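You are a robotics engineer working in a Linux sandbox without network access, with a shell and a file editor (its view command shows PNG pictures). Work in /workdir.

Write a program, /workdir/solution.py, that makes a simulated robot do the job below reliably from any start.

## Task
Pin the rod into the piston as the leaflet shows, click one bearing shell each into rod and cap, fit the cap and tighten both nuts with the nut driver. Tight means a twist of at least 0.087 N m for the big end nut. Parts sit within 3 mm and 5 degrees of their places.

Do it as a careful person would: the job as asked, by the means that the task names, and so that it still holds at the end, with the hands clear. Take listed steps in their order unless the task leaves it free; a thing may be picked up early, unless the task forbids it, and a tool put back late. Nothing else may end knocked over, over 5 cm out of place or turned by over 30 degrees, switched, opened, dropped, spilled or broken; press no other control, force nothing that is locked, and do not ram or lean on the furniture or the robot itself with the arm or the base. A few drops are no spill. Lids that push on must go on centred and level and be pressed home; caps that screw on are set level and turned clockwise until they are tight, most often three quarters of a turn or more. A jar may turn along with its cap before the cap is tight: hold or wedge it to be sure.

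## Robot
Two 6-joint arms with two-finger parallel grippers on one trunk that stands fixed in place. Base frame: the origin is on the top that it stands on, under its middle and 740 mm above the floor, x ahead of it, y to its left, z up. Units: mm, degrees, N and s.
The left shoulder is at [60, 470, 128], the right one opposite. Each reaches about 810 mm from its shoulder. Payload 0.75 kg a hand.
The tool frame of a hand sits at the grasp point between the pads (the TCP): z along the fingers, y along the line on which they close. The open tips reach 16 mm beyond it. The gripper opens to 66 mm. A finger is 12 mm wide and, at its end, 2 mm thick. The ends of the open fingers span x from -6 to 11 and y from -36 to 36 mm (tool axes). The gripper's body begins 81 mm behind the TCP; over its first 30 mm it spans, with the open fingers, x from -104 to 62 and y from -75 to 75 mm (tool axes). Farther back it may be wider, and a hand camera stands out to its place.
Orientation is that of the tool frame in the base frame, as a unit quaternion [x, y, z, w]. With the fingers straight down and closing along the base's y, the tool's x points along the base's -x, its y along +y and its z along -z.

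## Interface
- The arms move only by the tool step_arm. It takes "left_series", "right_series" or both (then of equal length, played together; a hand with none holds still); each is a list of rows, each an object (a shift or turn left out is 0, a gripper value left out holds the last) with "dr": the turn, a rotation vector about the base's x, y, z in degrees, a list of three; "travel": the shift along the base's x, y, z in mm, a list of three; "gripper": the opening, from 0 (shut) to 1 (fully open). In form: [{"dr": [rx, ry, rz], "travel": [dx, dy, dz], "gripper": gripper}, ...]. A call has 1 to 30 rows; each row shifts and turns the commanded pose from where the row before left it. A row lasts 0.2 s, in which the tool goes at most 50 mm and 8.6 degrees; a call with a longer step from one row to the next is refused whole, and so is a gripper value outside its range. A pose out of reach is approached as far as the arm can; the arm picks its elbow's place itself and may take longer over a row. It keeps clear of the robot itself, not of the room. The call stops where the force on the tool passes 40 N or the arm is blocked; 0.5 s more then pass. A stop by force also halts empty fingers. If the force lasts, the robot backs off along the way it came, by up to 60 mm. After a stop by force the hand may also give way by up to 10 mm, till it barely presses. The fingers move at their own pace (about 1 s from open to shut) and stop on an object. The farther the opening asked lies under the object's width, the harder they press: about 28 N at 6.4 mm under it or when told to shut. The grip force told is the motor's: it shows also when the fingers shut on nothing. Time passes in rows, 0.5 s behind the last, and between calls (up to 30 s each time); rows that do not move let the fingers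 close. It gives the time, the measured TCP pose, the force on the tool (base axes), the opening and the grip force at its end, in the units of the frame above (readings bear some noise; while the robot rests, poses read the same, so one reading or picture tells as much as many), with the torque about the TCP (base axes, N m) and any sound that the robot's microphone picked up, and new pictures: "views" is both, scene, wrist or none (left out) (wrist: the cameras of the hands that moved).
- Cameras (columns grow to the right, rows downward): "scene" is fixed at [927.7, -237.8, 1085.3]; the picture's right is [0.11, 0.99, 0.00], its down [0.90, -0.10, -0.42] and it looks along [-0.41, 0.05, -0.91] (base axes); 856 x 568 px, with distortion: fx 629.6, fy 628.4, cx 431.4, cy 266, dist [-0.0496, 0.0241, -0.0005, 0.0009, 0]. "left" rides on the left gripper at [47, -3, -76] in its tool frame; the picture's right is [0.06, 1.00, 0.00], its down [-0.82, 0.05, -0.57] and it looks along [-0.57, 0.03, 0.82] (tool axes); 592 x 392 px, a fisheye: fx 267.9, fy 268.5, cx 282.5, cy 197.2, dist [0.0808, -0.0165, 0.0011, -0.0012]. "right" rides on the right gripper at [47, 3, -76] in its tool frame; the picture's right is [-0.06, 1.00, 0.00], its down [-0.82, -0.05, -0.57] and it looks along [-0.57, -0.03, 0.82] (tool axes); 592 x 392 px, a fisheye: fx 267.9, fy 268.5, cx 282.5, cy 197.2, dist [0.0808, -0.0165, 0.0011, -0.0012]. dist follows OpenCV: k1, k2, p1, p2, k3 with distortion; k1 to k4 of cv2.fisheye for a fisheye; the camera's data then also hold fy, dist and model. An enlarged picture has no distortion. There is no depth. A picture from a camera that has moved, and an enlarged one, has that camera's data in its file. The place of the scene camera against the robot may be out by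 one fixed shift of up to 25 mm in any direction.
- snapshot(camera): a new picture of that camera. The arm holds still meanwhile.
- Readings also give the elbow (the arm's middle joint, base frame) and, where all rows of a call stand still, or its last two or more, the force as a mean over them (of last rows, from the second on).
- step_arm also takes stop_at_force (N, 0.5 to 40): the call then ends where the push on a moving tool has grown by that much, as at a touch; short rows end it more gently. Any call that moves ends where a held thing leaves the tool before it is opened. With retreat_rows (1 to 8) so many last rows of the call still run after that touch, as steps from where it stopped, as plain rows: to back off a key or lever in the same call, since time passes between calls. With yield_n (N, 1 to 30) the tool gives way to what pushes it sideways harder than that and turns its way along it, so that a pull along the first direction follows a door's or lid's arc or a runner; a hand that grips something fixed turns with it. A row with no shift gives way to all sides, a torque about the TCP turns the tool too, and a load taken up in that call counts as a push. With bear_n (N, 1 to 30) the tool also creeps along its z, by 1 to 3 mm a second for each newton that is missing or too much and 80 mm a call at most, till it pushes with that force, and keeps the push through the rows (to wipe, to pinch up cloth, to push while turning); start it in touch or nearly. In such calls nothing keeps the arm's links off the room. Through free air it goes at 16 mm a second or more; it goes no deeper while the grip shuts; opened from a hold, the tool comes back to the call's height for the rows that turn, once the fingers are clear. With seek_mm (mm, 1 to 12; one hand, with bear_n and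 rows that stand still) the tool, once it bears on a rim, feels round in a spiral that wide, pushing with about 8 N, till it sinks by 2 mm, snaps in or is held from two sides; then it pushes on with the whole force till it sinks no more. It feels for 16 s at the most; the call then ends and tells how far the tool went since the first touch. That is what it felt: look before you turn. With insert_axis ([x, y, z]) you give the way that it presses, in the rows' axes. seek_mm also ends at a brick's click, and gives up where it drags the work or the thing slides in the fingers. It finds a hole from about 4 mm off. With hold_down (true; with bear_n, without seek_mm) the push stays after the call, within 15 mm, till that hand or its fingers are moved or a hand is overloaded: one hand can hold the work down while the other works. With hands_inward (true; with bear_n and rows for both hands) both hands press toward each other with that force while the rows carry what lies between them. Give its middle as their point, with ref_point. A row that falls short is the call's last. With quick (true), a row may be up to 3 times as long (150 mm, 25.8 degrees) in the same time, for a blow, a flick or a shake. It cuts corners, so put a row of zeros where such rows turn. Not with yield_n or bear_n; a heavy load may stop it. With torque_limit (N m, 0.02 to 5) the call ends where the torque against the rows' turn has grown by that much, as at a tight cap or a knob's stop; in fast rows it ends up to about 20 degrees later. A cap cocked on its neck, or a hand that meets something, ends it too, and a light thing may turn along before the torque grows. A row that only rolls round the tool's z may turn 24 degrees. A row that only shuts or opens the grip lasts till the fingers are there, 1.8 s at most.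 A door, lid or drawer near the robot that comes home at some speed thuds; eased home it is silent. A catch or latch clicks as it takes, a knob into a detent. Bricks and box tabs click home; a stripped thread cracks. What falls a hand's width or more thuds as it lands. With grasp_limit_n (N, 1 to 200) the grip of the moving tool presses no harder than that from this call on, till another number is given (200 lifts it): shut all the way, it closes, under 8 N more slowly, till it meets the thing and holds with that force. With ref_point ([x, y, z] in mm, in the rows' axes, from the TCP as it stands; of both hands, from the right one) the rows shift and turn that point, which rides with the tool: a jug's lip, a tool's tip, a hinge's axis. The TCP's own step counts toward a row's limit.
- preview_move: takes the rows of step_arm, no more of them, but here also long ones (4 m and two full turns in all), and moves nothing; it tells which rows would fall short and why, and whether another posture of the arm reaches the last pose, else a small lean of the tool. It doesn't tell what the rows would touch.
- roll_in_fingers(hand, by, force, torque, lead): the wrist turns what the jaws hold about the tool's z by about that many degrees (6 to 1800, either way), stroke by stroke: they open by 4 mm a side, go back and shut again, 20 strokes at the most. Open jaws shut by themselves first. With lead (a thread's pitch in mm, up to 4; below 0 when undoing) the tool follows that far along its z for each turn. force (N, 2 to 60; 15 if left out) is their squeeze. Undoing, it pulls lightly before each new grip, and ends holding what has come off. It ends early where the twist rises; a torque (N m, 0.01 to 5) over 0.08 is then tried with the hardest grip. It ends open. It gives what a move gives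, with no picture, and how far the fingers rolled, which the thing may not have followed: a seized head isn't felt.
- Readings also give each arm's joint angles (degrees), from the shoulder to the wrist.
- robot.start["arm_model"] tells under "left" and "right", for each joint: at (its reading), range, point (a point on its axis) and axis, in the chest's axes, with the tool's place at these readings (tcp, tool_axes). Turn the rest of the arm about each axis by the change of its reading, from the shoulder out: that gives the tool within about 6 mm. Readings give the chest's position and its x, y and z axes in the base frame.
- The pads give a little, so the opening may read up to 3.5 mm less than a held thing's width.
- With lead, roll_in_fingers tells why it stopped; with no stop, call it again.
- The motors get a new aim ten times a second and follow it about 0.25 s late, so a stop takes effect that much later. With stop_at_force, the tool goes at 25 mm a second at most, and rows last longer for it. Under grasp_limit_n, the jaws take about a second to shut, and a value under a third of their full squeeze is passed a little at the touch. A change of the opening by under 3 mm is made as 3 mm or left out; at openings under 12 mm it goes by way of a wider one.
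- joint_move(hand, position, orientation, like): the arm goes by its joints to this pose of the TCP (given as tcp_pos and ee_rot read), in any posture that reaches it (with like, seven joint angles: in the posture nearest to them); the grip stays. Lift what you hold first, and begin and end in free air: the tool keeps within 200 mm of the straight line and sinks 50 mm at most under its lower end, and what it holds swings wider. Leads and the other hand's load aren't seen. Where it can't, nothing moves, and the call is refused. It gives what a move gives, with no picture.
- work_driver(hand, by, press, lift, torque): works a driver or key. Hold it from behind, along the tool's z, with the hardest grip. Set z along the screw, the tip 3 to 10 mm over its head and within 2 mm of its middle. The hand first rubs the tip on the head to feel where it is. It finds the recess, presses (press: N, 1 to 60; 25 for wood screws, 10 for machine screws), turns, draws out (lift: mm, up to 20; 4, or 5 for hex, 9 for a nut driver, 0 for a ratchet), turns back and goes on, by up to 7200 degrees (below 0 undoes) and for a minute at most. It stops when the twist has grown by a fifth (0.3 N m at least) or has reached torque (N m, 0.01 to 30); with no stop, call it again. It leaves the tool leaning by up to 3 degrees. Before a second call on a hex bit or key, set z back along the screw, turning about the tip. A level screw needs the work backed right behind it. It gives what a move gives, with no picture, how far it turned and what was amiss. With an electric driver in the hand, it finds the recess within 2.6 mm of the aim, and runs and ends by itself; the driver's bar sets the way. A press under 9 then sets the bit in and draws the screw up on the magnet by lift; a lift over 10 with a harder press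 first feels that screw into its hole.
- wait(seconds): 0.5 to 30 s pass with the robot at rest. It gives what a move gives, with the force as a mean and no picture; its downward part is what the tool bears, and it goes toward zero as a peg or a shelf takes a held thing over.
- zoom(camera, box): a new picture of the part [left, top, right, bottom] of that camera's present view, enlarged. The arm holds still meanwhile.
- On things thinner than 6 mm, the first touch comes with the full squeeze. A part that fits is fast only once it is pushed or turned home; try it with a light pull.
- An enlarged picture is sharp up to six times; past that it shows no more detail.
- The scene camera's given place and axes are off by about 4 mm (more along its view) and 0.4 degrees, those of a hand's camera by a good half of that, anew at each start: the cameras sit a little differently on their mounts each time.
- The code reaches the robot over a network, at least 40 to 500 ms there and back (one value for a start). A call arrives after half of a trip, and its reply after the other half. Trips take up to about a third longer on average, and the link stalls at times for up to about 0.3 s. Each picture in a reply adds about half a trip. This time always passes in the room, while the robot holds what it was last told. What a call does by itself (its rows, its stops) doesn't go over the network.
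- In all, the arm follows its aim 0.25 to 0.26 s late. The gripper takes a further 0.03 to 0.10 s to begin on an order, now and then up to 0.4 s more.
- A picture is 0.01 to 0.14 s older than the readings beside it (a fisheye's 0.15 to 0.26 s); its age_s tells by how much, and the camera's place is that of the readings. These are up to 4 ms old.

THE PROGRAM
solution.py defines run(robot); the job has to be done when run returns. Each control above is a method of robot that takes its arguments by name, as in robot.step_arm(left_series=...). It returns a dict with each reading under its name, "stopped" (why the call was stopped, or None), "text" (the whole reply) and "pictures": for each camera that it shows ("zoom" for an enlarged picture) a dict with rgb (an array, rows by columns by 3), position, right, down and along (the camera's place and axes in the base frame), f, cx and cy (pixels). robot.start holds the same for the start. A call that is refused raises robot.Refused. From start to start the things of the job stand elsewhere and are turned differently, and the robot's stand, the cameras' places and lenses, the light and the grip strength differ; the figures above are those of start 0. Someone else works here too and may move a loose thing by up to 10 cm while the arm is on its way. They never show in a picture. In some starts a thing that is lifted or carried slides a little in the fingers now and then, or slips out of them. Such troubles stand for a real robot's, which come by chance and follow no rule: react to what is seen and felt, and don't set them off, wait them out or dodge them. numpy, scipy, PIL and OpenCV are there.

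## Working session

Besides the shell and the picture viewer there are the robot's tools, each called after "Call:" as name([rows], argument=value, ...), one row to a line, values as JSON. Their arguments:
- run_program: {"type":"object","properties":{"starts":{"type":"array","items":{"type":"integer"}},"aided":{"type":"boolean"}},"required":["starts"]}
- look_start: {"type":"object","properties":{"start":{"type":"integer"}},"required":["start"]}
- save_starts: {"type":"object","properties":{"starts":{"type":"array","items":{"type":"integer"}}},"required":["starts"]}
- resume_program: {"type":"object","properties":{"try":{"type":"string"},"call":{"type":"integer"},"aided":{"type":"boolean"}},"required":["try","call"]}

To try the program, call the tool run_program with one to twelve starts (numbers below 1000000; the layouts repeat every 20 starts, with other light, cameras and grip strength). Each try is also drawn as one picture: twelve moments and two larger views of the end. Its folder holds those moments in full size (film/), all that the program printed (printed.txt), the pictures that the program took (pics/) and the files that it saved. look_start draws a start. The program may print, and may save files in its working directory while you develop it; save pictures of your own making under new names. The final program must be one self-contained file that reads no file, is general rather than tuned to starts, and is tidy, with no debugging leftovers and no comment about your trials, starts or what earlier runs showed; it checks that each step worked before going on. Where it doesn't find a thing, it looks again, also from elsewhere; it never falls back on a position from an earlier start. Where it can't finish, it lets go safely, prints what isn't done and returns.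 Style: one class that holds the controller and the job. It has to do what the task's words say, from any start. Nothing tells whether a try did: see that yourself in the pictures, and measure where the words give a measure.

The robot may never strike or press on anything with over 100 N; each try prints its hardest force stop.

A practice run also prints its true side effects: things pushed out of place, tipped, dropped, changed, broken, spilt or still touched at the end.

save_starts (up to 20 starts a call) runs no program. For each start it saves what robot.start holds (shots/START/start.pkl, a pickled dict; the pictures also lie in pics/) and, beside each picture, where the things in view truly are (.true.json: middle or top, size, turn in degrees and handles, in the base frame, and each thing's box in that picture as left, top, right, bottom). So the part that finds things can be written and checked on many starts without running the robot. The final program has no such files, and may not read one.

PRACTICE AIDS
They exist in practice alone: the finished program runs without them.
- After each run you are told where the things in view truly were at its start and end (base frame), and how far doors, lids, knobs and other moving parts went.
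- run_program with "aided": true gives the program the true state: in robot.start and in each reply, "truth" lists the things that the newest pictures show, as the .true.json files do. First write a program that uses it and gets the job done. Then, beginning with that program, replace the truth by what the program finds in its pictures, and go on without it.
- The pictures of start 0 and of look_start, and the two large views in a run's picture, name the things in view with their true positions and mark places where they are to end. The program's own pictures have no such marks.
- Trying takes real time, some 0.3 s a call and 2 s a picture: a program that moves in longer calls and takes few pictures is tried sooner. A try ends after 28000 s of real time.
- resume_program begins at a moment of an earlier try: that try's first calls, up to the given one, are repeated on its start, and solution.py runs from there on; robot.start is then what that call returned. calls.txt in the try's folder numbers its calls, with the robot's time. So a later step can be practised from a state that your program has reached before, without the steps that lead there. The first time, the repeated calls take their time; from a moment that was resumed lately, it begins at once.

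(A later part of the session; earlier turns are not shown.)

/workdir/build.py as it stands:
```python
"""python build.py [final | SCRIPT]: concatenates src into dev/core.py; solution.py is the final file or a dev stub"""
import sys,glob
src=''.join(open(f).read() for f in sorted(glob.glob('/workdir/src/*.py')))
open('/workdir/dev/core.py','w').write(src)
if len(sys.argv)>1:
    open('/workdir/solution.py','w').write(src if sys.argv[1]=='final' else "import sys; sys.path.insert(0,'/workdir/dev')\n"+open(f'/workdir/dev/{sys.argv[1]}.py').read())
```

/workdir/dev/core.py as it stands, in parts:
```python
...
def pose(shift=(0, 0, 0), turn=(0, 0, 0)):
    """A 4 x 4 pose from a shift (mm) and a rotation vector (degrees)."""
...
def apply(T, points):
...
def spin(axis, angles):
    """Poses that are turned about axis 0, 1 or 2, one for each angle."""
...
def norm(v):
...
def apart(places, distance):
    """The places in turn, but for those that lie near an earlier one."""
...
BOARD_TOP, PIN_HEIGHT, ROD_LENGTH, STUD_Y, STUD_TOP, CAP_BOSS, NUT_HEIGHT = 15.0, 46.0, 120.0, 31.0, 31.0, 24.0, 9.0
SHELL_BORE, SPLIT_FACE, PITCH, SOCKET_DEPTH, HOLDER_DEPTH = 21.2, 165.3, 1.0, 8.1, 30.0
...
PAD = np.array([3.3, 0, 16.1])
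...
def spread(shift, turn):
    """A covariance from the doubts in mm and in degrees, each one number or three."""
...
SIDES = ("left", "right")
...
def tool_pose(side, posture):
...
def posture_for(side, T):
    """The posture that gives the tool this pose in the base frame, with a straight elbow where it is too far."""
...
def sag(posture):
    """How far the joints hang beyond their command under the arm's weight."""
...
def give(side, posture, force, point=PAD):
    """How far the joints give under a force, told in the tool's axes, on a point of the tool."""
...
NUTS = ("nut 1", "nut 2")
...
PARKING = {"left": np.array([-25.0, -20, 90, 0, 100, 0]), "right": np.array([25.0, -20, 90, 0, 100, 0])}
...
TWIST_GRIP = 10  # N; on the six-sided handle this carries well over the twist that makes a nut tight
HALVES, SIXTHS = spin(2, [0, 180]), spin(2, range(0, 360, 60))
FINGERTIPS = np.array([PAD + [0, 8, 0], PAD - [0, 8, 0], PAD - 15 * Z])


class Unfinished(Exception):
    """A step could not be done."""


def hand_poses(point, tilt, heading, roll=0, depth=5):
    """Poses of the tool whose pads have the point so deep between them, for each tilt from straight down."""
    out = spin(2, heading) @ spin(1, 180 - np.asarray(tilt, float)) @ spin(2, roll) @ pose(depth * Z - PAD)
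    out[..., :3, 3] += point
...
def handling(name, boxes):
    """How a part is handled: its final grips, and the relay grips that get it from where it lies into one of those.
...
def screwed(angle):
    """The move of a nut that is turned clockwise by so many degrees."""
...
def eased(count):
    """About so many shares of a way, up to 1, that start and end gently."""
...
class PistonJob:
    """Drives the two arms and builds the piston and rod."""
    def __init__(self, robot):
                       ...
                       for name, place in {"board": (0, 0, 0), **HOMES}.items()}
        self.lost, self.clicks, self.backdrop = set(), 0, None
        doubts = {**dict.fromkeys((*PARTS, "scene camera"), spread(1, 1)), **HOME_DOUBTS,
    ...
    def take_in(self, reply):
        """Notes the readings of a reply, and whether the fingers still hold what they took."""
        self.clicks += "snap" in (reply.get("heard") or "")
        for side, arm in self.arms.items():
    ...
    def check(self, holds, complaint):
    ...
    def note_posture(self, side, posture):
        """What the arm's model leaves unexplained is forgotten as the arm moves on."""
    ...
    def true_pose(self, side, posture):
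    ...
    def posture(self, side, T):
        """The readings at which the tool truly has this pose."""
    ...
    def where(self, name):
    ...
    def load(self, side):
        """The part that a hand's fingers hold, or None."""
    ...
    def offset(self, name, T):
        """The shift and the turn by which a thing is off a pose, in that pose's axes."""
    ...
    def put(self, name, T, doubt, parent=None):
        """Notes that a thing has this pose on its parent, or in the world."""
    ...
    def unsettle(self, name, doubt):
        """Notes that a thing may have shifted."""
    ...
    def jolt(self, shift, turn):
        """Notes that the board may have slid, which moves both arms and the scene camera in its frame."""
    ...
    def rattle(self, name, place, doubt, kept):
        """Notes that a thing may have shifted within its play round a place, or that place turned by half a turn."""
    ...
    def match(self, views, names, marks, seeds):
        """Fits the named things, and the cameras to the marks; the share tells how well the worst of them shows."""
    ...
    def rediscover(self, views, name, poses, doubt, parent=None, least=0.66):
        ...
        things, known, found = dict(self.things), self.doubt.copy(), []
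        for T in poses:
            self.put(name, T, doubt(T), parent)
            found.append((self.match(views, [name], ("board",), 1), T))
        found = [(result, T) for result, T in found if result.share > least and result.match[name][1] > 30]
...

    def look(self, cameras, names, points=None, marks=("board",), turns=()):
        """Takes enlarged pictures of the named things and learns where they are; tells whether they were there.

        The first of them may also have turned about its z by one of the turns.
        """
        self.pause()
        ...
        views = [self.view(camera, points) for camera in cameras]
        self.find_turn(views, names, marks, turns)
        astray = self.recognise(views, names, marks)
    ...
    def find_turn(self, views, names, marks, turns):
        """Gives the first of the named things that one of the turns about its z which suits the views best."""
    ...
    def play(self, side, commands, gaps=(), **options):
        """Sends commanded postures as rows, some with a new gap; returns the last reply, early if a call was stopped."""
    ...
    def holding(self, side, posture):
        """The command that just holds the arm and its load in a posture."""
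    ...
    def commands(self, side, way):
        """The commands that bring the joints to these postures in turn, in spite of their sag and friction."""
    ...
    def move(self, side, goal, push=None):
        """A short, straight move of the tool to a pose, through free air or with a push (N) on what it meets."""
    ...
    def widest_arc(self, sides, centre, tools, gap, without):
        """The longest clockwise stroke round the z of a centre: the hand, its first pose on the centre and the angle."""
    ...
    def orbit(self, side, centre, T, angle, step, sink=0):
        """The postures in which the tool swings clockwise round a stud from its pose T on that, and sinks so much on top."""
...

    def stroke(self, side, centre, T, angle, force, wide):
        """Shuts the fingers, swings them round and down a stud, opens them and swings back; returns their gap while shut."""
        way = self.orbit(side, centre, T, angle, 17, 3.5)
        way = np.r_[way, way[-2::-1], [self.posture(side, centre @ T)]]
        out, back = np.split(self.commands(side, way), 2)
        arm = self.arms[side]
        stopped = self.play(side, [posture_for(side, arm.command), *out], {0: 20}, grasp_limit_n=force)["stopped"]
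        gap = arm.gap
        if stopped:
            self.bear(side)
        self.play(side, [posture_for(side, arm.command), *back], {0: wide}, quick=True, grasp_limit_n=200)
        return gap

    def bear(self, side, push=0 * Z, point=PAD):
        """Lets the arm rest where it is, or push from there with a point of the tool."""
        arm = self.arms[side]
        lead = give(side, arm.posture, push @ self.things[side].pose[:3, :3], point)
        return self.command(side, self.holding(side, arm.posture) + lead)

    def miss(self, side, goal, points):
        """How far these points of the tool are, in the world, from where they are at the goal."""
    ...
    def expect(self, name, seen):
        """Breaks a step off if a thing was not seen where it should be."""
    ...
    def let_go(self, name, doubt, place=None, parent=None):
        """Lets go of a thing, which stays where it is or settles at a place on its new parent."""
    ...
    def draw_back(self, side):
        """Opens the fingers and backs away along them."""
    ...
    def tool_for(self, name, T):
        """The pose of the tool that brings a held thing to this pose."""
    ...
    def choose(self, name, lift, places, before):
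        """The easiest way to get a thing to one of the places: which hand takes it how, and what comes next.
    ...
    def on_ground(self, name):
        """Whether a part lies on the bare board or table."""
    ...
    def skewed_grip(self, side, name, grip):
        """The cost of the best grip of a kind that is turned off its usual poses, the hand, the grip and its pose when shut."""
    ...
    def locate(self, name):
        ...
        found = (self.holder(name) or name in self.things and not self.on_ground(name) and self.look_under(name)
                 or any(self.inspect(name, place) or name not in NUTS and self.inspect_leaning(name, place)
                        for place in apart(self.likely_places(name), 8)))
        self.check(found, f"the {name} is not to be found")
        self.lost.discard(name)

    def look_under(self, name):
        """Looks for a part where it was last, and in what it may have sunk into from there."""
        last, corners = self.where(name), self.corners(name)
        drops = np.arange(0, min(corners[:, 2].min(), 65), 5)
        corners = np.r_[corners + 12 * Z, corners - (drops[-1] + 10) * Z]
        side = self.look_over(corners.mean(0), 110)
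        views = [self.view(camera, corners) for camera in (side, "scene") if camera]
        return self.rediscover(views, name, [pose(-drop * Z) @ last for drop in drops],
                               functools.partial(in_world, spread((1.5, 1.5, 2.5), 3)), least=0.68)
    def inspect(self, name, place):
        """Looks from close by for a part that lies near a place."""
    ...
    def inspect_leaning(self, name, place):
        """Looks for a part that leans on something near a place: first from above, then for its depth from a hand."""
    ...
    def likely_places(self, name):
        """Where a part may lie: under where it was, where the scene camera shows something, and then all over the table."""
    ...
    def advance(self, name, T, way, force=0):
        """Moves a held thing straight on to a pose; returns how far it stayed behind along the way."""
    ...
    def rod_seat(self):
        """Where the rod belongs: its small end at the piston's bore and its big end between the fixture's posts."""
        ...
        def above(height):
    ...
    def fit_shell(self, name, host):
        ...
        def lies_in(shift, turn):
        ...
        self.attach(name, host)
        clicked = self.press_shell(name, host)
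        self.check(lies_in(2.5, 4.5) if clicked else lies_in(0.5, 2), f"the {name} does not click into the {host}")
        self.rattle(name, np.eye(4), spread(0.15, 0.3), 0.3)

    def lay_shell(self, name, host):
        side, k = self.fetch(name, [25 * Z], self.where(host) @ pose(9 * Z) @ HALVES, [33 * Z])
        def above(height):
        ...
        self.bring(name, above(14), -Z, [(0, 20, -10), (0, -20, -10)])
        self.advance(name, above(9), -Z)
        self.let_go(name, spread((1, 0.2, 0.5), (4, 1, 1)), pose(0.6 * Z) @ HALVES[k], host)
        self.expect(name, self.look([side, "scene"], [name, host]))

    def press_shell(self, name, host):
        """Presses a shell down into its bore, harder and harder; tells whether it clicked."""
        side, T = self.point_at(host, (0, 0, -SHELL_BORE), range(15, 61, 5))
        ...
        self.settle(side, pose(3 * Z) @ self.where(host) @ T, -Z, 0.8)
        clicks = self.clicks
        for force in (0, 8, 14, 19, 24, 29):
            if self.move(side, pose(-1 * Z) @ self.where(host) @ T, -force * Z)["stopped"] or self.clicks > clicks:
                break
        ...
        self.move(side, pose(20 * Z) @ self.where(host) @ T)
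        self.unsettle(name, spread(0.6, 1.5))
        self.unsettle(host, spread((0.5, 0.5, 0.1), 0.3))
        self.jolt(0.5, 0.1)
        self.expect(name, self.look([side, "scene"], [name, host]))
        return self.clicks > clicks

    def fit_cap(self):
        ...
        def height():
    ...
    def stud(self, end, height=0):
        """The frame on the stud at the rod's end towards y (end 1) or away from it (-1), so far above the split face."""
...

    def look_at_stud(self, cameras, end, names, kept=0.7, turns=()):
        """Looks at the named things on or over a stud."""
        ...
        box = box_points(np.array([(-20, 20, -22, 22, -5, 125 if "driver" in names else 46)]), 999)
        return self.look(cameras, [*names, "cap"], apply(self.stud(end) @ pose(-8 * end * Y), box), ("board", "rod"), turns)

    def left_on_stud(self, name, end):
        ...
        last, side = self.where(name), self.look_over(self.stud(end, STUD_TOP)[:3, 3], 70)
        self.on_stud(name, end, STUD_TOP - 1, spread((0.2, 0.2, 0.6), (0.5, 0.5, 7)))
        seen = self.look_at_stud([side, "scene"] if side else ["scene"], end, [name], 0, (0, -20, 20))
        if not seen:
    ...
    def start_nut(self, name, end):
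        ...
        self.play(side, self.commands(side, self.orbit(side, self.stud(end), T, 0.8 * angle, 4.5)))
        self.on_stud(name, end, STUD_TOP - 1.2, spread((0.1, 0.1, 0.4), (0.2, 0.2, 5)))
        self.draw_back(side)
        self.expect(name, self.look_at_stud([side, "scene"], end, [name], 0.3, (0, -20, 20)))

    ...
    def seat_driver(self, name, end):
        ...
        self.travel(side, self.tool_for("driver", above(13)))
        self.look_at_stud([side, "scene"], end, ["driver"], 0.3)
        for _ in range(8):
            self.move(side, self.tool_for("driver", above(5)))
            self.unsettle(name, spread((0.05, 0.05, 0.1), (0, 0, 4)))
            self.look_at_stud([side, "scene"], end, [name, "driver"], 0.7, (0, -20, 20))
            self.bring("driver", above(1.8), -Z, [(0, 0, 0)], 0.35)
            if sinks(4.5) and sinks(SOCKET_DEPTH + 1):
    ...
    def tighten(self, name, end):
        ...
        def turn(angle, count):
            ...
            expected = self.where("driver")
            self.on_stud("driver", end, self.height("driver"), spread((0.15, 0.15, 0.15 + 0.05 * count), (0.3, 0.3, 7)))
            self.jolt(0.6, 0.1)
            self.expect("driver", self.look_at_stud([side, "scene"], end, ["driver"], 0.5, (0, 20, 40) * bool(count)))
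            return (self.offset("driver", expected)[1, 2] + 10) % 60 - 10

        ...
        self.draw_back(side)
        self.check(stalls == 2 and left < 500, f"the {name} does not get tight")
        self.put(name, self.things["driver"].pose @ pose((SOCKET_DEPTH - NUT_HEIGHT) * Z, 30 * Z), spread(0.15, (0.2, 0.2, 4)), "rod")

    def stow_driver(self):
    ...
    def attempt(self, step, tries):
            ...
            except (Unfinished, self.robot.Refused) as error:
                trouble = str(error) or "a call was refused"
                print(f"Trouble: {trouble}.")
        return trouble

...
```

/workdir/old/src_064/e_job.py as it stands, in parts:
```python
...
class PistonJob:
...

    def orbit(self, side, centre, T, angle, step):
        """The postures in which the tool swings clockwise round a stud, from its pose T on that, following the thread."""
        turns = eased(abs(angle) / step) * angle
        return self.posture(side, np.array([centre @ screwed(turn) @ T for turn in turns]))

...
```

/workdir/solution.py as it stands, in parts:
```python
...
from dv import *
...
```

View /workdir/pics/m.png

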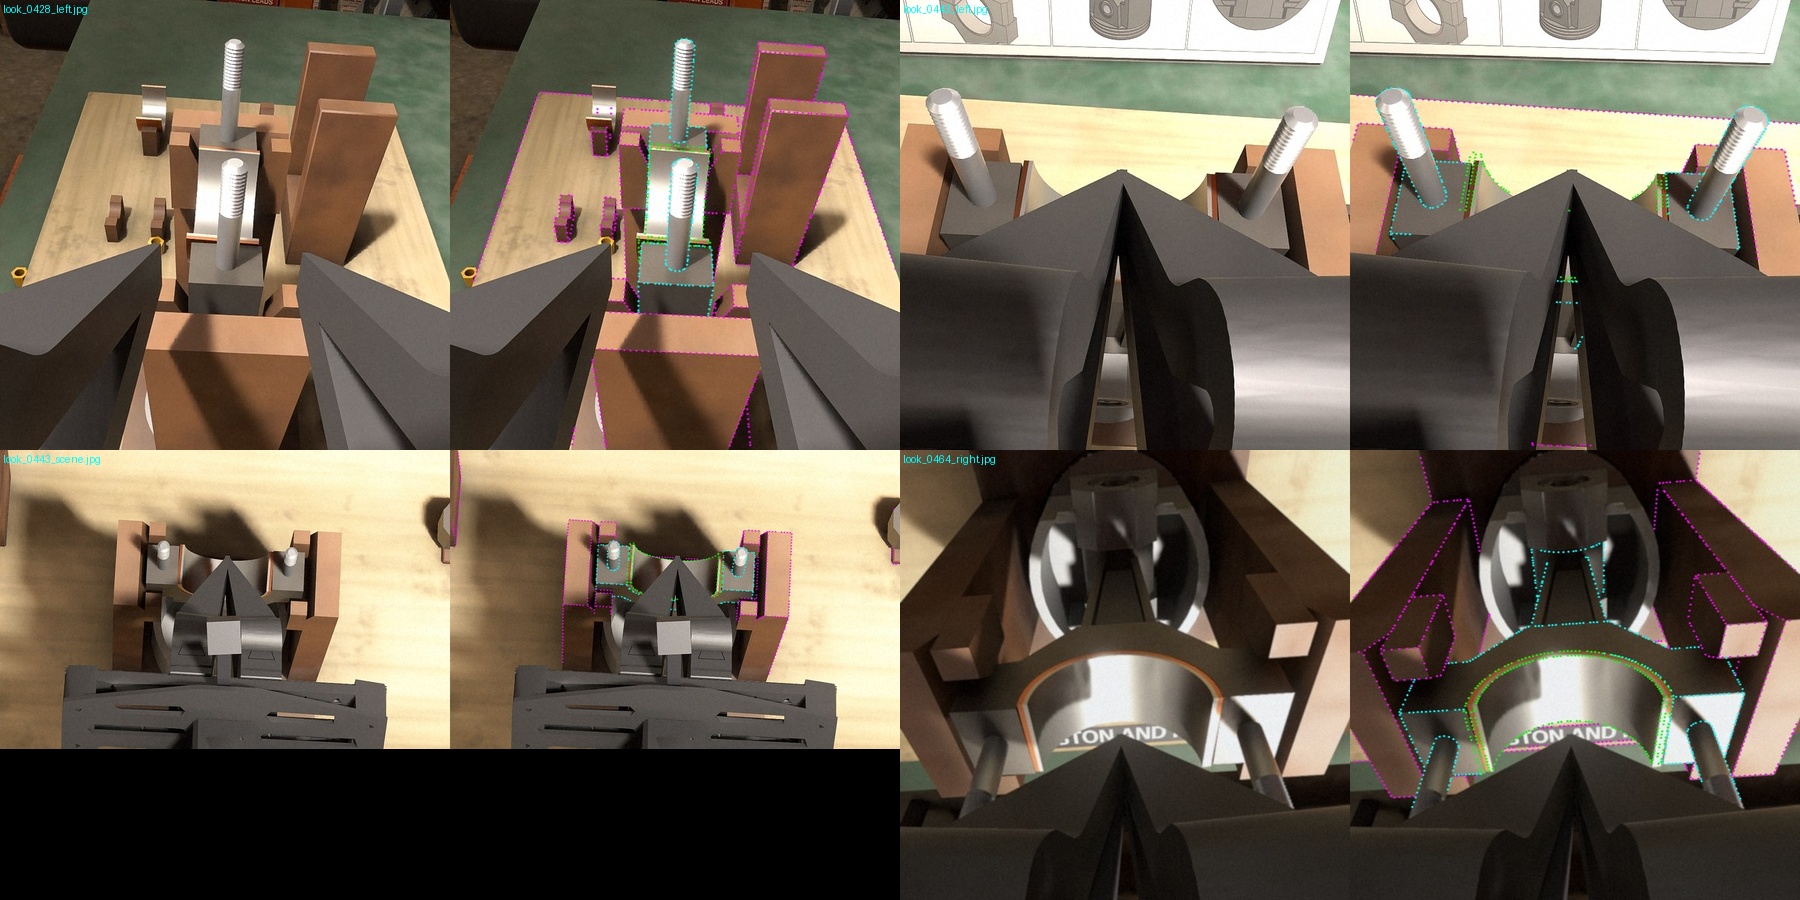

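```bash
cd /workdir; grep -B14 -A4 "TROUBLE.*has moved" runs/065_start38/log.txt | cut -c1-160; echo; grep -B12 -A1 "TROUBLE.*has moved" runs/065_start37/log.txt | cut -c1-160; sed -n '/^def give/,/^def /p' src/d_arm.py
```

```text
[918 t1508] choose driver ld 4.3 30.5 tilt 54 head -37 x [-0.45  0.37 -0.81] at [ -3. -31. 249.] 0.3s
[919 t1512] travel right tilt 13 head -1 x [-0.85 -0.49 -0.19] at [-252. -384.  339.] 0.0s
[920 t1516] travel left tilt 55 head -37 x [-0.45  0.36 -0.82] at [-30. -12. 273.] 0.0s
[922 t1518] look left ok board:0.93/100 0.0s
[924 t1520] look left ok driver:0.73/150 board:0.88/102 0.4s
[927 t1523] look left ok driver:0.80/163 board:0.90/159 0.0s
[928 t1524] settle left 0.74 in 1
[929 t1526] fingers left 0 -> 30.7 force 33.3
[934 t1530] look left FAIL driver:0.47/95 board:0.94/138 0.4s
[934 t1530]       driver [-0.25  0.49  0.18  0.67  0.43  0.19]
[936 t1530] look scene ok board:0.94/1471 0.0s
[936 t1530] follow_board [-0.26 -0.16  0.   -0.   -0.   -0.02]
[937 t1530] rediscover driver True [ -0.39   0.69 -13.62   1.7    2.12   0.35] 1.0s
[937 t1530]    offset driver [ -0.41   0.7  -13.61   1.71   2.12   0.35]
[937 t1530] TROUBLE Unfinished('the driver has moved') check:1194 < look:1477 < lift:1970 < fetch:2066 < fetch_driver:2526
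[940 t1537] advance driver to [ -0.88 -34.33 206.15] short -1.8 off [ 0.22 -0.1   1.85 -0.05 -0.19 -0.13]
[942 t1537] look scene ok board:0.94/1468 0.0s
[942 t1537] follow_board [-0.   -0.01  0.   -0.   -0.   -0.  ]
[943 t1537] choose driver ld 2.6 30.5 tilt 55 head -37 x [-0.44  0.36 -0.82] at [ -4. -34. 281.] 0.1s

[300 t414] settle right 0.64 in 2
[302 t416] settle right 0.62 in 1
[303 t417] fingers right 0 -> 19.7 force 33.4
[308 t421] look right ok board:0.65/220 shell 2:0.84/84 0.1s
[308 t421]       shell 2 [-0.52 -0.02  0.13  1.15  0.5   1.18]
[309 t427] travel right tilt 74 head 89 x [ 0.   -0.28 -0.96] at [  0. -32. 212.] 0.1s
[312 t428] look right scene FAIL rod:0.91/505 board:0.93/1222 shell 2:0.52/155 1.2s
[312 t428]       shell 2 [ 0.06 -0.15  0.62 -0.09 -0.   -0.07]
[312 t428]       rod [ 1.12  0.85  0.05 -0.5  -0.16 -0.09]
[314 t428] look scene ok board:0.92/1067 0.0s
[314 t428] follow_board [ 0.01  0.01  0.   -0.   -0.   -0.  ]
[315 t428] rediscover shell 2 True [ 0.59 -3.31 30.52 29.66  0.12 -0.59] 0.9s
[315 t428] TROUBLE Unfinished('the shell 2 has moved') check:1194 < look:1477 < lay_shell:2402 < fit_shell:2388 < logged:70
[319 t434] look scene ok board:0.91/1067 0.0s
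[319 t434] follow_board [ 0.    0.01  0.   -0.   -0.    0.  ]
[320 t434] choose shell 2 rh 7.1 20.4 tilt 74 head 89 x [ 0.   -0.28 -0.96] at [ -0. -31. 211.] 0.1s
[321 t440] travel right tilt 58 head 92 x [-0.34 -0.51 -0.79] at [-125.    6.  155.] 0.1s
[323 t446] travel left tilt 60 head -110 x [ 0.19 -0.56  0.8 ] at [-95. 106. 195.] 0.0s
[325 t447] look left FAIL board:0.36/4 shell 2:0.38/89 0.7s
[325 t447]       shell 2 [-1.04 -0.1   0.61  0.83 -0.47  1.66]
[327 t447] look scene ok board:0.92/1134 0.0s
[327 t447] follow_board [-0.04 -0.03 -0.    0.   -0.    0.01]
[328 t447] rediscover shell 2 True [ -0.28 -11.92 -28.31 -33.51  -0.09   0.24] 1.3s
[328 t447] TROUBLE Unfinished('the shell 2 has moved') check:1194 < look:1477 < grasp:1822 < hand_over:1902 < fetch:2069
[331 t458] travel left tilt 9 head -48 x [-0.88  0.45 -0.15] at [-253.  325.  338.] 0.0s
def give(side, posture, force, point=PAD):
    """How far the joints give under a force, told in the tool's axes, on a point of the tool."""
    return COMPLIANCE * (jacobian(side, posture).T @ np.r_[force * 0.0573, np.cross(point, force) / 1000])


def read_pose(reply, side):
```

```bash
cd /workdir; ls runs/065_start37/look_03[0-3]*; python mont.py pics/m.png 2 800 runs/065_start37/look_0308_right.jpg runs/065_start37/look_0312_right.jpg runs/065_start37/look_0315_right_re.jpg runs/065_start37/look_0328_right_re.jpg
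```

```text
runs/065_start37/look_0308_right.jpg
runs/065_start37/look_0312_right.jpg
runs/065_start37/look_0312_scene.jpg
runs/065_start37/look_0314_scene.jpg
runs/065_start37/look_0315_right_re.jpg
runs/065_start37/look_0319_scene.jpg
runs/065_start37/look_0325_left.jpg
runs/065_start37/look_0327_scene.jpg
runs/065_start37/look_0328_right_re.jpg
runs/065_start37/look_0333_scene.jpg
runs/065_start37/look_0338_right.jpg
runs/065_start37/look_0338_scene.jpg
```

View /workdir/pics/m.png

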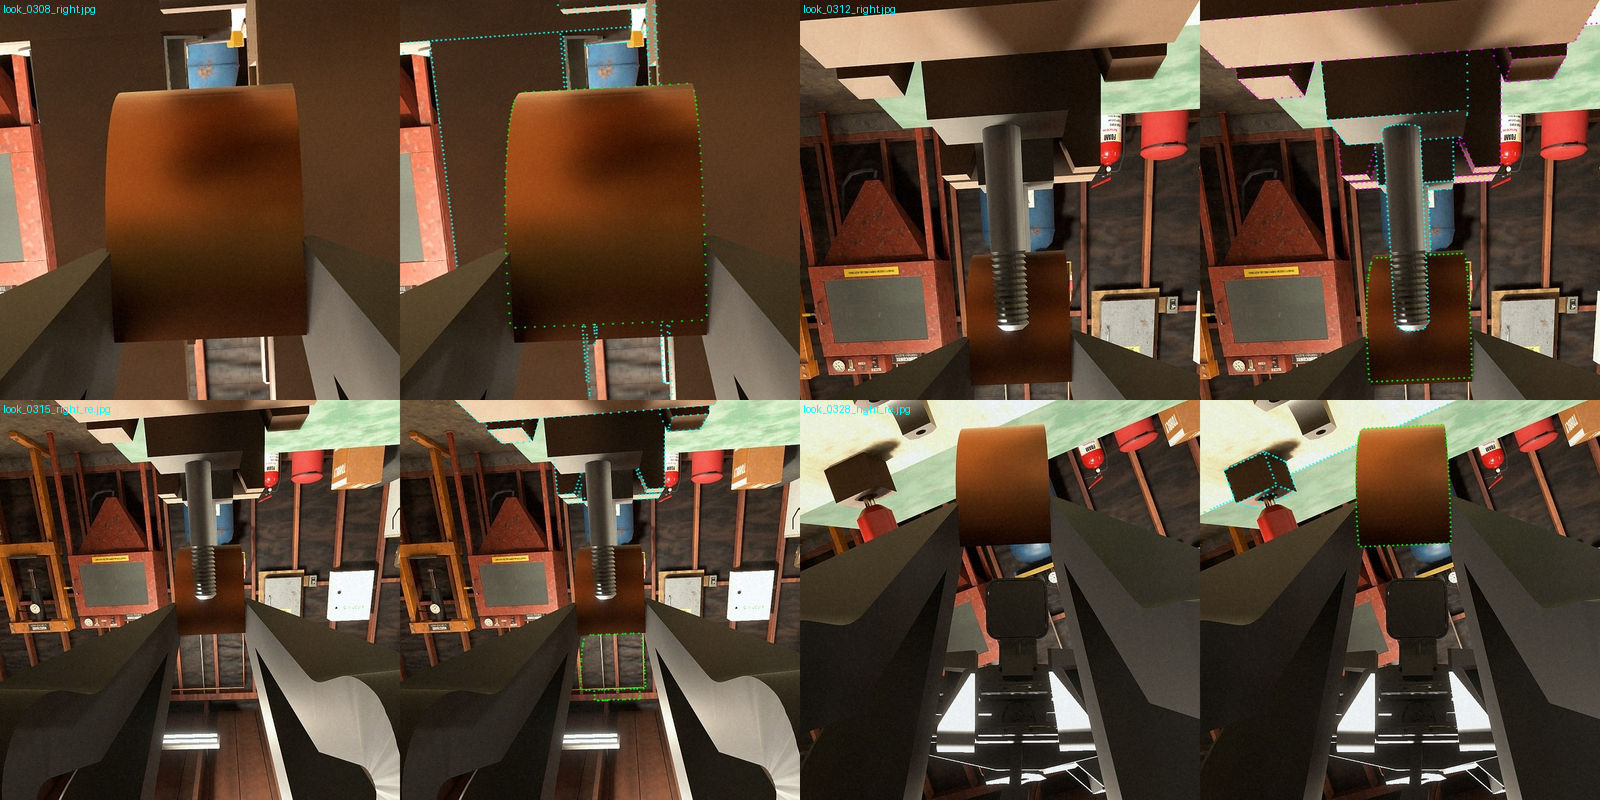

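```bash
cd /workdir/dev; python - <<'E'
from ed import *
# strokes
method('e','orbit','''    def orbit(self, side, centre, T, angle, step):
        """The postures in which the tool swings clockwise round a stud from its pose T on that."""
        return self.posture(side, np.array([centre @ screwed(share * angle) @ T for share in eased(abs(angle) / step)]))
''')
method('e','stroke','''    def stroke(self, side, centre, T, angle, force, wide):
        """Shuts the fingers, swings them round a stud, opens them and swings back; returns their gap while shut.

        The shut fingers bear down, or a socket would creep up and off its nut.
        """
        arm, way = self.arms[side], self.orbit(side, centre, T, angle, 17)
        out, back = np.split(self.commands(side, np.r_[way, way[-2::-1]]), [len(way)])
        out += [give(side, posture, -5 * tool_pose(side, posture)[2, :3]) for posture in way]
        stopped = self.play(side, [posture_for(side, arm.command), *out], {0: 20}, grasp_limit_n=force)["stopped"]
        gap, end = arm.gap, centre @ screwed(angle) @ T
        if stopped:
            self.bear(side)
        elif self.miss(side, end, PAD)[2] > 2:
            self.move(side, end, -9 * Z)
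        self.play(side, [posture_for(side, arm.command), *back], {0: wide}, quick=True, grasp_limit_n=200)
        self.move(side, centre @ T)
        return gap
''')
# yaw scan
sub('e','''    def look(self, cameras, names, points=None, marks=("board",), turns=()):
        """Takes enlarged pictures of the named things and learns where they are; tells whether they were there.

        The first of them may also have turned about its z by one of the turns.
        """''','''    def look(self, cameras, names, points=None, marks=("board",), turned=()):
        """Takes enlarged pictures of the named things and learns where they are; tells whether they were there.

        Those that are also named as turned are six-sided, and may be turned any way about their z.
        """''')
s=open('/workdir/src/e_job.py').read().replace("self.find_turn(views, names, marks, turns)","self.find_turns(views, names, marks, turned)"); open('/workdir/src/e_job.py','w').write(s)
method('e','find_turn','''    def find_turns(self, views, names, marks, turned):
        """Gives each six-sided thing that may have turned about its z the turn that suits the views best."""
        for name in turned:
            thing, scores = self.things[name], []
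            poses = thing.pose @ WITHIN_SIXTH
            self.unsettle(name, spread(0, (0, 0, 4)))
            for thing.pose in poses:
                scores.append(self.match(views, names, marks, 1).score)
            thing.pose = poses[np.argmax(scores)]
''')
sub('e','''HALVES, SIXTHS = spin(2, [0, 180]), spin(2, range(0, 360, 60))
''','''HALVES, SIXTHS, WITHIN_SIXTH = spin(2, [0, 180]), spin(2, range(0, 360, 60)), spin(2, np.arange(-30, 30, 7.5))
''')
sub('g','''    def look_at_stud(self, cameras, end, names, kept=0.7, turns=()):''','''    def look_at_stud(self, cameras, end, names, kept=0.7, turned=()):''')
sub('g','''("board", "rod"), turns)''','''("board", "rod"), turned)''')
sub('g','''        self.on_stud(name, end, STUD_TOP - 1, spread((0.2, 0.2, 0.6), (0.5, 0.5, 7)))
        seen = self.look_at_stud([side, "scene"] if side else ["scene"], end, [name], 0, (0, -20, 20))''','''        self.on_stud(name, end, STUD_TOP - 1, spread((0.2, 0.2, 0.6), 0.5))
        seen = self.look_at_stud([side, "scene"] if side else ["scene"], end, [name], 0, [name])''')
sub('g','''spread((0.1, 0.1, 0.4), (0.2, 0.2, 5)))
        self.draw_back(side)
        self.expect(name, self.look_at_stud([side, "scene"], end, [name], 0.3, (0, -20, 20)))''','''spread((0.1, 0.1, 0.4), 0.2))
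        self.draw_back(side)
        self.expect(name, self.look_at_stud([side, "scene"], end, [name], 0.3, [name]))''')
sub('g','''        self.look_at_stud([side, "scene"], end, ["driver"], 0.3)
        for _ in range(8):
            self.move(side, self.tool_for("driver", above(5)))
            self.unsettle(name, spread((0.05, 0.05, 0.1), (0, 0, 4)))
            self.look_at_stud([side, "scene"], end, [name, "driver"], 0.7, (0, -20, 20))
''','''        self.look_at_stud([side, "scene"], end, ["driver"], 0.3, ["driver"])
        for attempt in range(6):
            self.move(side, self.tool_for("driver", above(5)))
            self.unsettle(name, spread((0.05, 0.05, 0.2), 0))
            self.look_at_stud([side, "scene"], end, [name, "driver"], 0.7, [name, "driver"] if attempt else [name])
            k = np.argmin([norm(self.offset("driver", self.where(name) @ T)[1]) for T in sockets])
''')
sub('g','''            self.on_stud("driver", end, self.height("driver"), spread((0.15, 0.15, 0.15 + 0.05 * count), (0.3, 0.3, 7)))
            self.jolt(0.6, 0.1)
            self.expect("driver", self.look_at_stud([side, "scene"], end, ["driver"], 0.5, (0, 20, 40) * bool(count)))
''','''            self.on_stud("driver", end, self.height("driver"), spread((0.15, 0.15, 0.15 + 0.05 * count), 0.3))
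            self.jolt(0.6, 0.1)
            self.expect("driver", self.look_at_stud([side, "scene"], end, ["driver"], 0.5, ["driver"]))
            self.put(name, self.things["driver"].pose @ pose((SOCKET_DEPTH - NUT_HEIGHT) * Z, 30 * Z), spread(0.3, 0.2), "rod")
''')
sub('g','''f"the {name} does not get tight")
        self.put(name, self.things["driver"].pose @ pose((SOCKET_DEPTH - NUT_HEIGHT) * Z, 30 * Z), spread(0.15, (0.2, 0.2, 4)), "rod")
''','''f"the {name} does not get tight")
''')
# look_under
sub('f','''        """Looks for a part where it was last, and in what it may have sunk into from there."""
        last, corners = self.where(name), self.corners(name)
        drops = np.arange(0, min(corners[:, 2].min(), 65), 5)
''','''        """Looks for a part where it was last, a little higher, and in what it may have sunk into from there."""
        corners = self.corners(name)
        lasts = self.where(name) @ (WITHIN_SIXTH if name == "driver" else spin(2, [0]))
        drops = np.arange(-10, min(corners[:, 2].min(), 65), 5)
''')
sub('f','''[pose(-drop * Z) @ last for drop in drops]''','''[pose(-drop * Z) @ T for drop in drops for T in lasts]''')
sub('f','''corners = np.r_[corners + 12 * Z,''','''corners = np.r_[corners + 18 * Z,''')
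# clicks
sub('e','''self.lost, self.clicks, self.backdrop = set(), 0, None''','''self.lost, self.clicked, self.backdrop = set(), False, None''')
sub('e','''self.clicks += "snap" in (reply.get("heard") or "")''','''self.clicked |= "snap" in (reply.get("heard") or "")''')
sub('g','''        clicked = self.press_shell(name, host)
        self.check(lies_in(2.5, 4.5) if clicked else lies_in(0.5, 2), f"the {name} does not click into the {host}")
        self.rattle(name, np.eye(4), spread(0.15, 0.3), 0.3)
''','''        self.press_shell(name, host)
        self.check(lies_in(2.5, 5) if self.clicked else lies_in(0.5, 2), f"the {name} does not click into the {host}")
        self.rattle(name, np.eye(4), spread(0.15, 0.3), 0.3)
        self.clicked = False
''')
sub('g','''        self.advance(name, above(9), -Z)
        self.let_go(name, spread((1, 0.2, 0.5)''','''        self.advance(name, above(9), -Z)
        self.clicked = False
        self.let_go(name, spread((1, 0.2, 0.5)''')
sub('g','''harder and harder; tells whether it clicked."""''','''harder and harder, till it clicks."""''')
sub('g','''        clicks = self.clicks
        for force''','''        for force''')
sub('g','''or self.clicks > clicks:''','''or self.clicked:''')
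sub('g','''        self.unsettle(name, spread(0.6, 1.5))
        self.unsettle(host, spread((0.5, 0.5, 0.1), 0.3))
        self.jolt(0.5, 0.1)
        self.expect(name, self.look([side, "scene"], [name, host]))
        return self.clicks > clicks
''','''        self.rattle(name, np.eye(4), spread((0.8, 0.3, 0.5), (1.5, 0.7, 0.7)), 0)
        self.unsettle(host, spread((0.5, 0.5, 0.1), 0.3))
        self.jolt(0.5, 0.1)
        self.expect(name, self.look([side, "scene"], [name, host]))
''')
E
grep -n "clicks" *.py ../src/* | grep -v "^core.py"; sed -n '/^def spread/,/^def /p;/^def spin/,/^def /p' ../src/a_geometry.py; sed -n 1,200p dry.py | cut -c1-200
```

```text
../src/g_leaflet.py:159:        """Presses a shell down into its bore, harder and harder, till it clicks."""
def spin(axis, angles):
    """Poses that are turned about axis 0, 1 or 2, one for each angle."""
    c, s = np.cos(np.radians(angles)), np.sin(np.radians(angles))
    i, j = (axis + 1) % 3, (axis + 2) % 3
    out = np.zeros(np.shape(c) + (4, 4)) + np.eye(4)
    out[..., i, i], out[..., i, j], out[..., j, i], out[..., j, j] = c, -s, s, c
    return out


def flattened(T, height=0):
"""kinematic dry run of the whole job"""
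from off import *
import json,sys
class Dry(Dev):
    quiet=True
    def log(s,*a):
        l=' '.join(map(str,a)); s.lines.append(l)
        if not s.quiet: print(l,flush=True)
    def at(s,side,q):
        if joint_room(q,JOINT_ENDS)<0: s.log('WARN range',side,q)
        s.note_posture(side,np.array(q)); return dict(stopped=None)
    def follow(s,side,corners,step,gaps={},**o):
        c=np.array([s.arms[side].posture,*corners]); s.length+=np.linalg.norm(np.diff(c,axis=0)*LEVERS,axis=1).sum()
        if np.abs(np.diff(c,axis=0)).max()>40: s.log('WARN jump')
        if gaps.get(0) is not None: s.arms[side].gap=gaps[0]
        return s.at(side,corners[-1])
    def move(s,side,goal,push=None): return s.at(side,s.posture(side,goal))
    def play(s,side,commands,*a,**o): return s.at(side,commands[-1]+sag(commands[-1]))
    def bear(s,*a,**o): pass
    def pause(s): pass
    def orient(s,side): pass
    def follow_board(s): pass
    def find_leaflet(s,v): pass
    def view(s,*a): pass
    def look(s,*a,**o): return True
    def save(s,t): pass
    def locate(s,name): s.lost.discard(name)
    def prepare(s): pass
    def fingers(s,side,gap):
        a=s.arms[side]; a.gap=a.grip.width-1.5 if gap==0 and a.grip else gap; return a.gap
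    def settle(s,side,goal,*a,**o): s.move(side,goal); return 0
    def press_shell(s,name,host): super().press_shell(name,host); return True
    def stroke(s,*a): return 30
    def look_at_stud(s,cameras,end,names,*a):
        if names==['driver'] and s.things['driver'].parent=='rod' and s.height('driver')<24.85:
            s.things['driver'].pose=s.things['driver'].pose@screwed(-min(40,(24.85-s.height('driver'))*360))
        return True
    def offset(s,*a): return PistonJob.offset(s,*a)
    def rod_offset(s): return PistonJob.rod_offset(s)
    def advance(s,*a,**o): return PistonJob.advance(s,*a,**o)
def dry(k,quiet=True):
    J=layout(k); J.__class__=Dry; del J.log; J.lines=[]; J.length=0; J.quiet=quiet
    tr=json.load(open(glob.glob(f'/workdir/shots/{k}/pics/*scene.true.json')[0]))['things']
    P=[(apply(inv(BOARD[k]),t['centre']),t['yaw']) for t in tr if t['name']=='big end nut']
    yaw=turn_of(BOARD[k])[2]
    for (p,y),n in zip(P,NUTS): J.put(n,pose((*p[:2],ground_at(p)),(0,0,y-yaw)),spread(1,1))
    return J
if __name__=='__main__':
    a,b=map(int,sys.argv[1].split('-')); import io,contextlib
    for k in (map(int,sys.argv[2].split(',')) if len(sys.argv)>2 else range(20)):
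        J=dry(k,len(sys.argv)<4); t=time.time()
        if a>1: J.things['piston'].pose=spin(2,180)
        if a>2: J.things['rod'].pose=pose(166*Z)
        if a>4: J.put('pin',pose(46*Z),spread(1,1),'piston')
        if a>5: J.put('shell 2',np.eye(4),spread(1,1),'rod')
        if a>6: J.put('shell 1',np.eye(4),spread(1,1),'cap')
        if a>7: J.put('cap',spin(0,180),spread(1,1),'rod')
        J.done=a; J.stop_at=b+1
        with contextlib.redirect_stdout(io.StringIO() if J.quiet else sys.stdout): J.run()
        print(k,'done' if J.done>b else f'FAILED {J.done}',f'{time.time()-t:.0f}s len {J.length/1000:.1f}',' | '.join(' '.join(l.split()[1:l.split().index(next(w for w in l.split()[1:] if '.' in w))+1
```

```bash
cd /workdir/dev; python - <<'E'
from ed import *
sub('e','''class Unfinished(Exception):
    """A step could not be done."""
''','''class Unfinished(Exception):
    """A step could not be done."""


class Missing(Unfinished):
    """A part has been looked for everywhere in vain."""
''')
sub('f','''                 or any(self.inspect(name, place) or name not in NUTS and self.inspect_leaning(name, place)
                        for place in apart(self.likely_places(name), 8)))
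        self.check(found, f"the {name} is not to be found")
''','''                 or any(self.inspect(name, place) or name not in NUTS and k < 5 and self.inspect_leaning(name, place)
                        for k, place in enumerate(apart(self.likely_places(name), 8))))
        if not found:
            raise Missing(f"the {name} is not to be found")
''')
sub('g','''                trouble = str(error) or "a call was refused"
                print(f"Trouble: {trouble}.")
''','''                hopeless = isinstance(error, Missing) and str(error) == trouble
                trouble = str(error) or "a call was refused"
                print(f"Trouble: {trouble}.")
                if hopeless:
                    break
''')
sub('e','''            for thing.pose in poses:
                scores''','''            for T in poses:
                thing.pose = T
                scores''')
s=open('dry.py').read().replace("def press_shell(s,name,host): super().press_shell(name,host); return True","def press_shell(s,name,host): super().press_shell(name,host); s.clicked=True"); open('dry.py','w').write(s)
E
cd ..; python build.py; cat > /tmp/p41.py <<'E'
import sys; sys.path.insert(0,'/workdir/dev')
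from off import *
J=offline('/workdir/runs/064_start45/ck_s2.pkl')
J.put('rod',pose((-82.9,-183.7,172.5),(13.3,3.5,-81.8)),spread(1,1))
for s in SIDES: J.note_posture(s,PARKING[s].copy())
print(J.on_ground('rod'),J.corners('rod')[:,2].min())
p=J.choose('rod',[25*Z],J.rod_seat()@HALVES,[42*Z])
kinds=[g for g in J.handling['rod'].relays]
for side in SIDES:
    for g in kinds: print(side,g.width,J.skewed_grip(side,'rod',g).cost)
E
python /tmp/p41.py; grep -E "located|choose|=== STEP [0-2] |TROUBLE" runs/064_start26/log.txt | head; grep -E "located nut" runs/064_start26/log.txt
```

```text
False 36.56100918094097
choose rod rh 17.0 20 tilt 34 head 25 x [0.85 0.03 0.52] at [-103. -183.  153.] 5.4s
sift rod left 41 214.8 [-69.  61. -20.   1.] tilt 75 head -78 x [-0.05 -0.27  0.96] at [ -89. -166.  142.] [-56.  51.  53. -87.  20. -83.] 0.9s
left 20 214.8002140836197
sift rod left 42 46.0 [-9.  6. -9. 24.] tilt 61 head -77 x [ 0.12  0.51 -0.85] at [ -80. -163.  127.] [-56.  55.  39. -36.  30.  54.] 2.1s
left 21 45.97922584886715
sift rod right 41 0.0 [ 0. -1. -0. 29.] tilt 11 head 108 x [-0.99 -0.15  0.03] at [ -69. -179.  156.] [31. 20. 77. 11. 81. 19.] 0.7s
right 20 0.0016930462953988464
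sift rod right 42 5.2 [ -6. -18.  -0. 113.] tilt 27 head -75 x [-0.03 -0.89  0.45] at [ -78. -161.  114.] [ 48.  34.  66. -23.  96. -43.] 1.5s
right 21 5.161977572880842
[0 t0] === STEP 0 finding the parts
[30 t56] === STEP 1 turning the piston's open side to the robot
[30 t56] choose piston ls 20.9 4.2 tilt 54 head -29 x [-0.51  0.28 -0.81] at [-24. -24.  72.] 0.1s
[64 t108] choose piston ld 8.9 4.2 tilt 52 head -114 x [ 0.25  0.56 -0.79] at [-84. 287.  72.] 0.1s
[77 t126] TROUBLE Unfinished('the piston is not where it should be') miss_thing:1152 < expect:1798 < grasp:1774 < fetch:2007 < turn_piston:2186
[88 t150] located piston [-52.33 259.86   5.38  -9.43  -0.2   93.23]
[88 t150] choose piston ld 9.8 4.2 tilt 55 head -110 x [ 0.35  0.48 -0.81] at [-86. 289.  72.] 0.1s
[140 t245] === STEP 2 setting the rod into the piston
[140 t245] choose rod rh 12.2 20 tilt 20 head 90 x [-0.   -0.94 -0.34] at [ -70. -175.  137.] 0.3s
[160 t278] TROUBLE Unfinished('the rod slipped out of the fingers') miss_thing:1152 < take_in:1143 < take_in:19 < command:1536 < move:1550
[639 t1075] located nut 2 [-31.57 242.77  15.06   0.05  -0.01  16.55]
[713 t1189] located nut 1 [-135.42  -72.72   15.05   -0.     -0.01  -20.8 ]
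[743 t1247] located nut 1 [-103.6  -137.57   15.1    -0.     -0.05  -22.65]
```

```bash
cd /workdir; cat > /tmp/p42.py <<'E'
import sys; sys.path.insert(0,'/workdir/dev')
from off import *
import json
for d in sorted(glob.glob('/workdir/runs/06[145]_start*')):
    k=int(d.split('start')[1])%20
    th=pickle.load(open(d+'/ck_s1.pkl','rb'))['things']
    tr=json.load(open(glob.glob(f'/workdir/shots/{k}/pics/*scene.true.json')[0]))['things']
    P=[apply(inv(BOARD[k]),t['centre']).round() for t in tr if t['name']=='big end nut']
    print(d[-11:],k,[th[n].pose[:3,3].round() for n in NUTS if n in th],'true',P)
E
python /tmp/p42.py; sed -n '/^def brass_spots/,/^def /p' src/c_fit.py
```

```text
061_start31 11 [array([138., 224.,   0.]), array([ 26., 200.,  15.])] true [array([ 26., 198.,  20.]), array([139., 222.,   5.])]
061_start47 7 [array([-138.,   80.,   15.]), array([ -32., -126.,   15.])] true [array([ -32., -123.,   20.]), array([-136.,   81.,   20.])]
061_start55 15 [array([92., -2., 15.]), array([-123.,   20.,   15.])] true [array([-120.,   21.,   20.]), array([94.,  2., 20.])]
064_start22 2 [array([ 10., 162.,  15.]), array([-66.,  94.,  15.])] true [array([ 13., 165.,  20.]), array([-63.,  98.,  20.])]
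064_start23 3 [array([-134.,  196.,   15.]), array([-171.,  148.,    0.])] true [array([-164.,  141.,   20.]), array([-134.,  200.,   20.])]
064_start24 4 [array([-134.,  188.,   15.]), array([ 12., 160.,  15.])] true [array([-132.,  189.,   20.]), array([ 13., 161.,  20.])]
064_start26 6 [array([-136.,  -75.,   15.]), array([ 94., 260.,  15.])] true [array([-32., 243.,  20.]), array([-135.,  -73.,   20.])]
064_start28 8 [array([-99.,  86.,  15.]), array([-63., 228.,  15.])] true [array([-62., 230.,  20.]), array([-97.,  88.,  20.])]
064_start29 9 [array([-118.,   18.,   15.]), array([-123.,  162.,   15.])] true [array([-116.,   17.,   20.]), array([-121.,  159.,   20.])]
064_start45 5 [array([  48., -189.,   15.]), array([ 42., 160.,  15.])] true [array([  49., -188.,   20.]), array([ 43., 159.,  20.])]
064_start96 16 [array([ 140., -108.,    0.]), array([  39., -126.,   15.])] true [array([  44., -127.,   20.]), array([ 137., -105.,    5.])]
65_start116 16 [array([  44., -126.,   15.]), array([ 136., -105.,    0.])] true [array([  44., -127.,   20.]), array([ 137., -105.,    5.])]
065_start32 12 [array([-126.,  -74.,   15.]), array([-84.,  82.,  15.])] true [array([-83.,  80.,  20.]), array([-123.,  -74.,   20.])]
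065_start33 13 [array([-102.,   76.,   15.]), array([-164.,   88.,   15.])] true [array([-162.,   87.,   20.]), array([-101.,   76.,   20.])]
065_start34 14 [array([  2., 189.,  15.]), array([-87., 226.,  15.])] true [array([-85., 230.,  20.]), array([  3., 192.,  20.])]
065_start37 17 [array([-132.,  -54.,   15.]), array([-52., 243.,  15.])] true [array([-131.,  -51.,   20.]), array([-51., 245.,  20.])]
065_start38 18 [array([-50., 248.,  15.]), array([  2., 177.,  15.])] true [array([  2., 176.,  20.]), array([-48., 245.,  20.])]
065_start39 19 [array([-126.,  -56.,   15.]), array([ 14., 172.,  15.])] true [array([ 15., 171.,  20.]), array([-124.,  -57.,   20.])]
065_start50 10 [array([-156.,  -27.,   15.]), array([-114.,  -93.,   15.])] true [array([-112.,  -93.,   20.]), array([-154.,  -26.,   20.])]
def brass_spots(picture, camera, height):
    """The places at this height where something small and brass coloured shows, the clearest first."""
    red, green, blue = np.log(picture["rgb"].astype(np.float32) + 10).transpose(2, 0, 1)
    brass = green - blue - 2 * np.maximum(red - green - 0.38, 0) - np.maximum(green - red, 0)
    flat, grid, inside = from_above(brass, picture, camera, height, 1.5)
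    flat = cv2.GaussianBlur(flat, (0, 0), 1.5)
    score = flat - cv2.morphologyEx(flat, cv2.MORPH_OPEN, cv2.getStructuringElement(cv2.MORPH_ELLIPSE, (17, 17)))
    board = (np.abs(grid[..., 0] + 20) < 145) & (np.abs(grid[..., 1]) < 325)
    return peaks_of(np.minimum(score, flat - np.median(flat[board])) * inside, grid, 11, 0.3)


def changed_spots(picture, earlier, camera, known):
```

```bash
cd /workdir; python build.py full; cd dev; python dry.py 5-12 12 2>&1 | tail -5; cat > /tmp/p43.py <<'E'
import sys; sys.path.insert(0,'/workdir/dev')
from off import *
J=offline('/workdir/runs/065_start37/ck_s11.pkl'); side='left'
tools = hand_poses((0, 0, 57), range(50, 71, 5), 0, 0, 9)
side,T,arc=J.widest_arc(SIDES,J.stud(1,CAP_BOSS+4),tools,44,['driver']); c=J.stud(1,25)
J.note_posture(side,J.posture(side,c@T)); J.arms[side].command=tool_pose(side,J.holding(side,J.arms[side].posture))
def play(side,commands,gaps=(),**o):
    print(o,gaps,[(apply(J.true_pose(side,q+sag(q)),PAD-9*Z)-c[:3,3]).round(1) for q in commands]); J.arms[side].command=tool_pose(side,commands[-1]); return dict(stopped=None)
J.play=play; J.move=lambda *a:print('move',a[2:])
PistonJob.stroke(J,side,c,T,arc,10,44); PistonJob.stroke(J,side,c,T,40,10,44)
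E
python /tmp/p43.py
```

```text
12 done 7s len 18.4 shell 2 rd 6.0 | shell 1 rh 7.5 | shell 1 ld 0.5 | cap lh 7.5 | cap rd 1.0 | nut 1 ld 4.1 | nut 2 rs 15.2 | nut 2 rd 5.4 | driver ld 3.7 | driver ld 3.6 | driver ld 4.4
arc left tilt 60 head 10 x [-0.49 -0.09 -0.87] at [-4. -1. 63.] 100.0
{'grasp_limit_n': 10} {0: 20} [array([-0.2,  1. , 57.1]), array([-2.2,  1.5, 52.2]), array([-2.4,  2.4, 51.6]), array([-2.4,  3. , 51.1]), array([ 1.4, -0.3, 39.6]), array([ 1.8,  0.4, 39.5]), array([ 2. ,  0.7, 39.3])]
{'quick': True, 'grasp_limit_n': 200} {0: 44} [array([ 2. ,  0.7, 39.3]), array([-1.9,  2.1, 62.9]), array([-2.1,  2.5, 62.6]), array([-2.3,  2.5, 63.1]), array([ 1.7, -0.5, 51. ]), array([ 1.3, -0.3, 50.9])]
move ()
{'grasp_limit_n': 10} {0: 20} [array([ 1.3, -0.3, 50.9]), array([-2.3,  1.7, 52. ]), array([-2.3,  2.7, 51.4]), array([-2.3,  3. , 51.2])]
{'quick': True, 'grasp_limit_n': 200} {0: 44} [array([-2.3,  3. , 51.2]), array([ 1.8, -0.5, 50.9]), array([ 1.4, -0.4, 51. ])]
move ()
```

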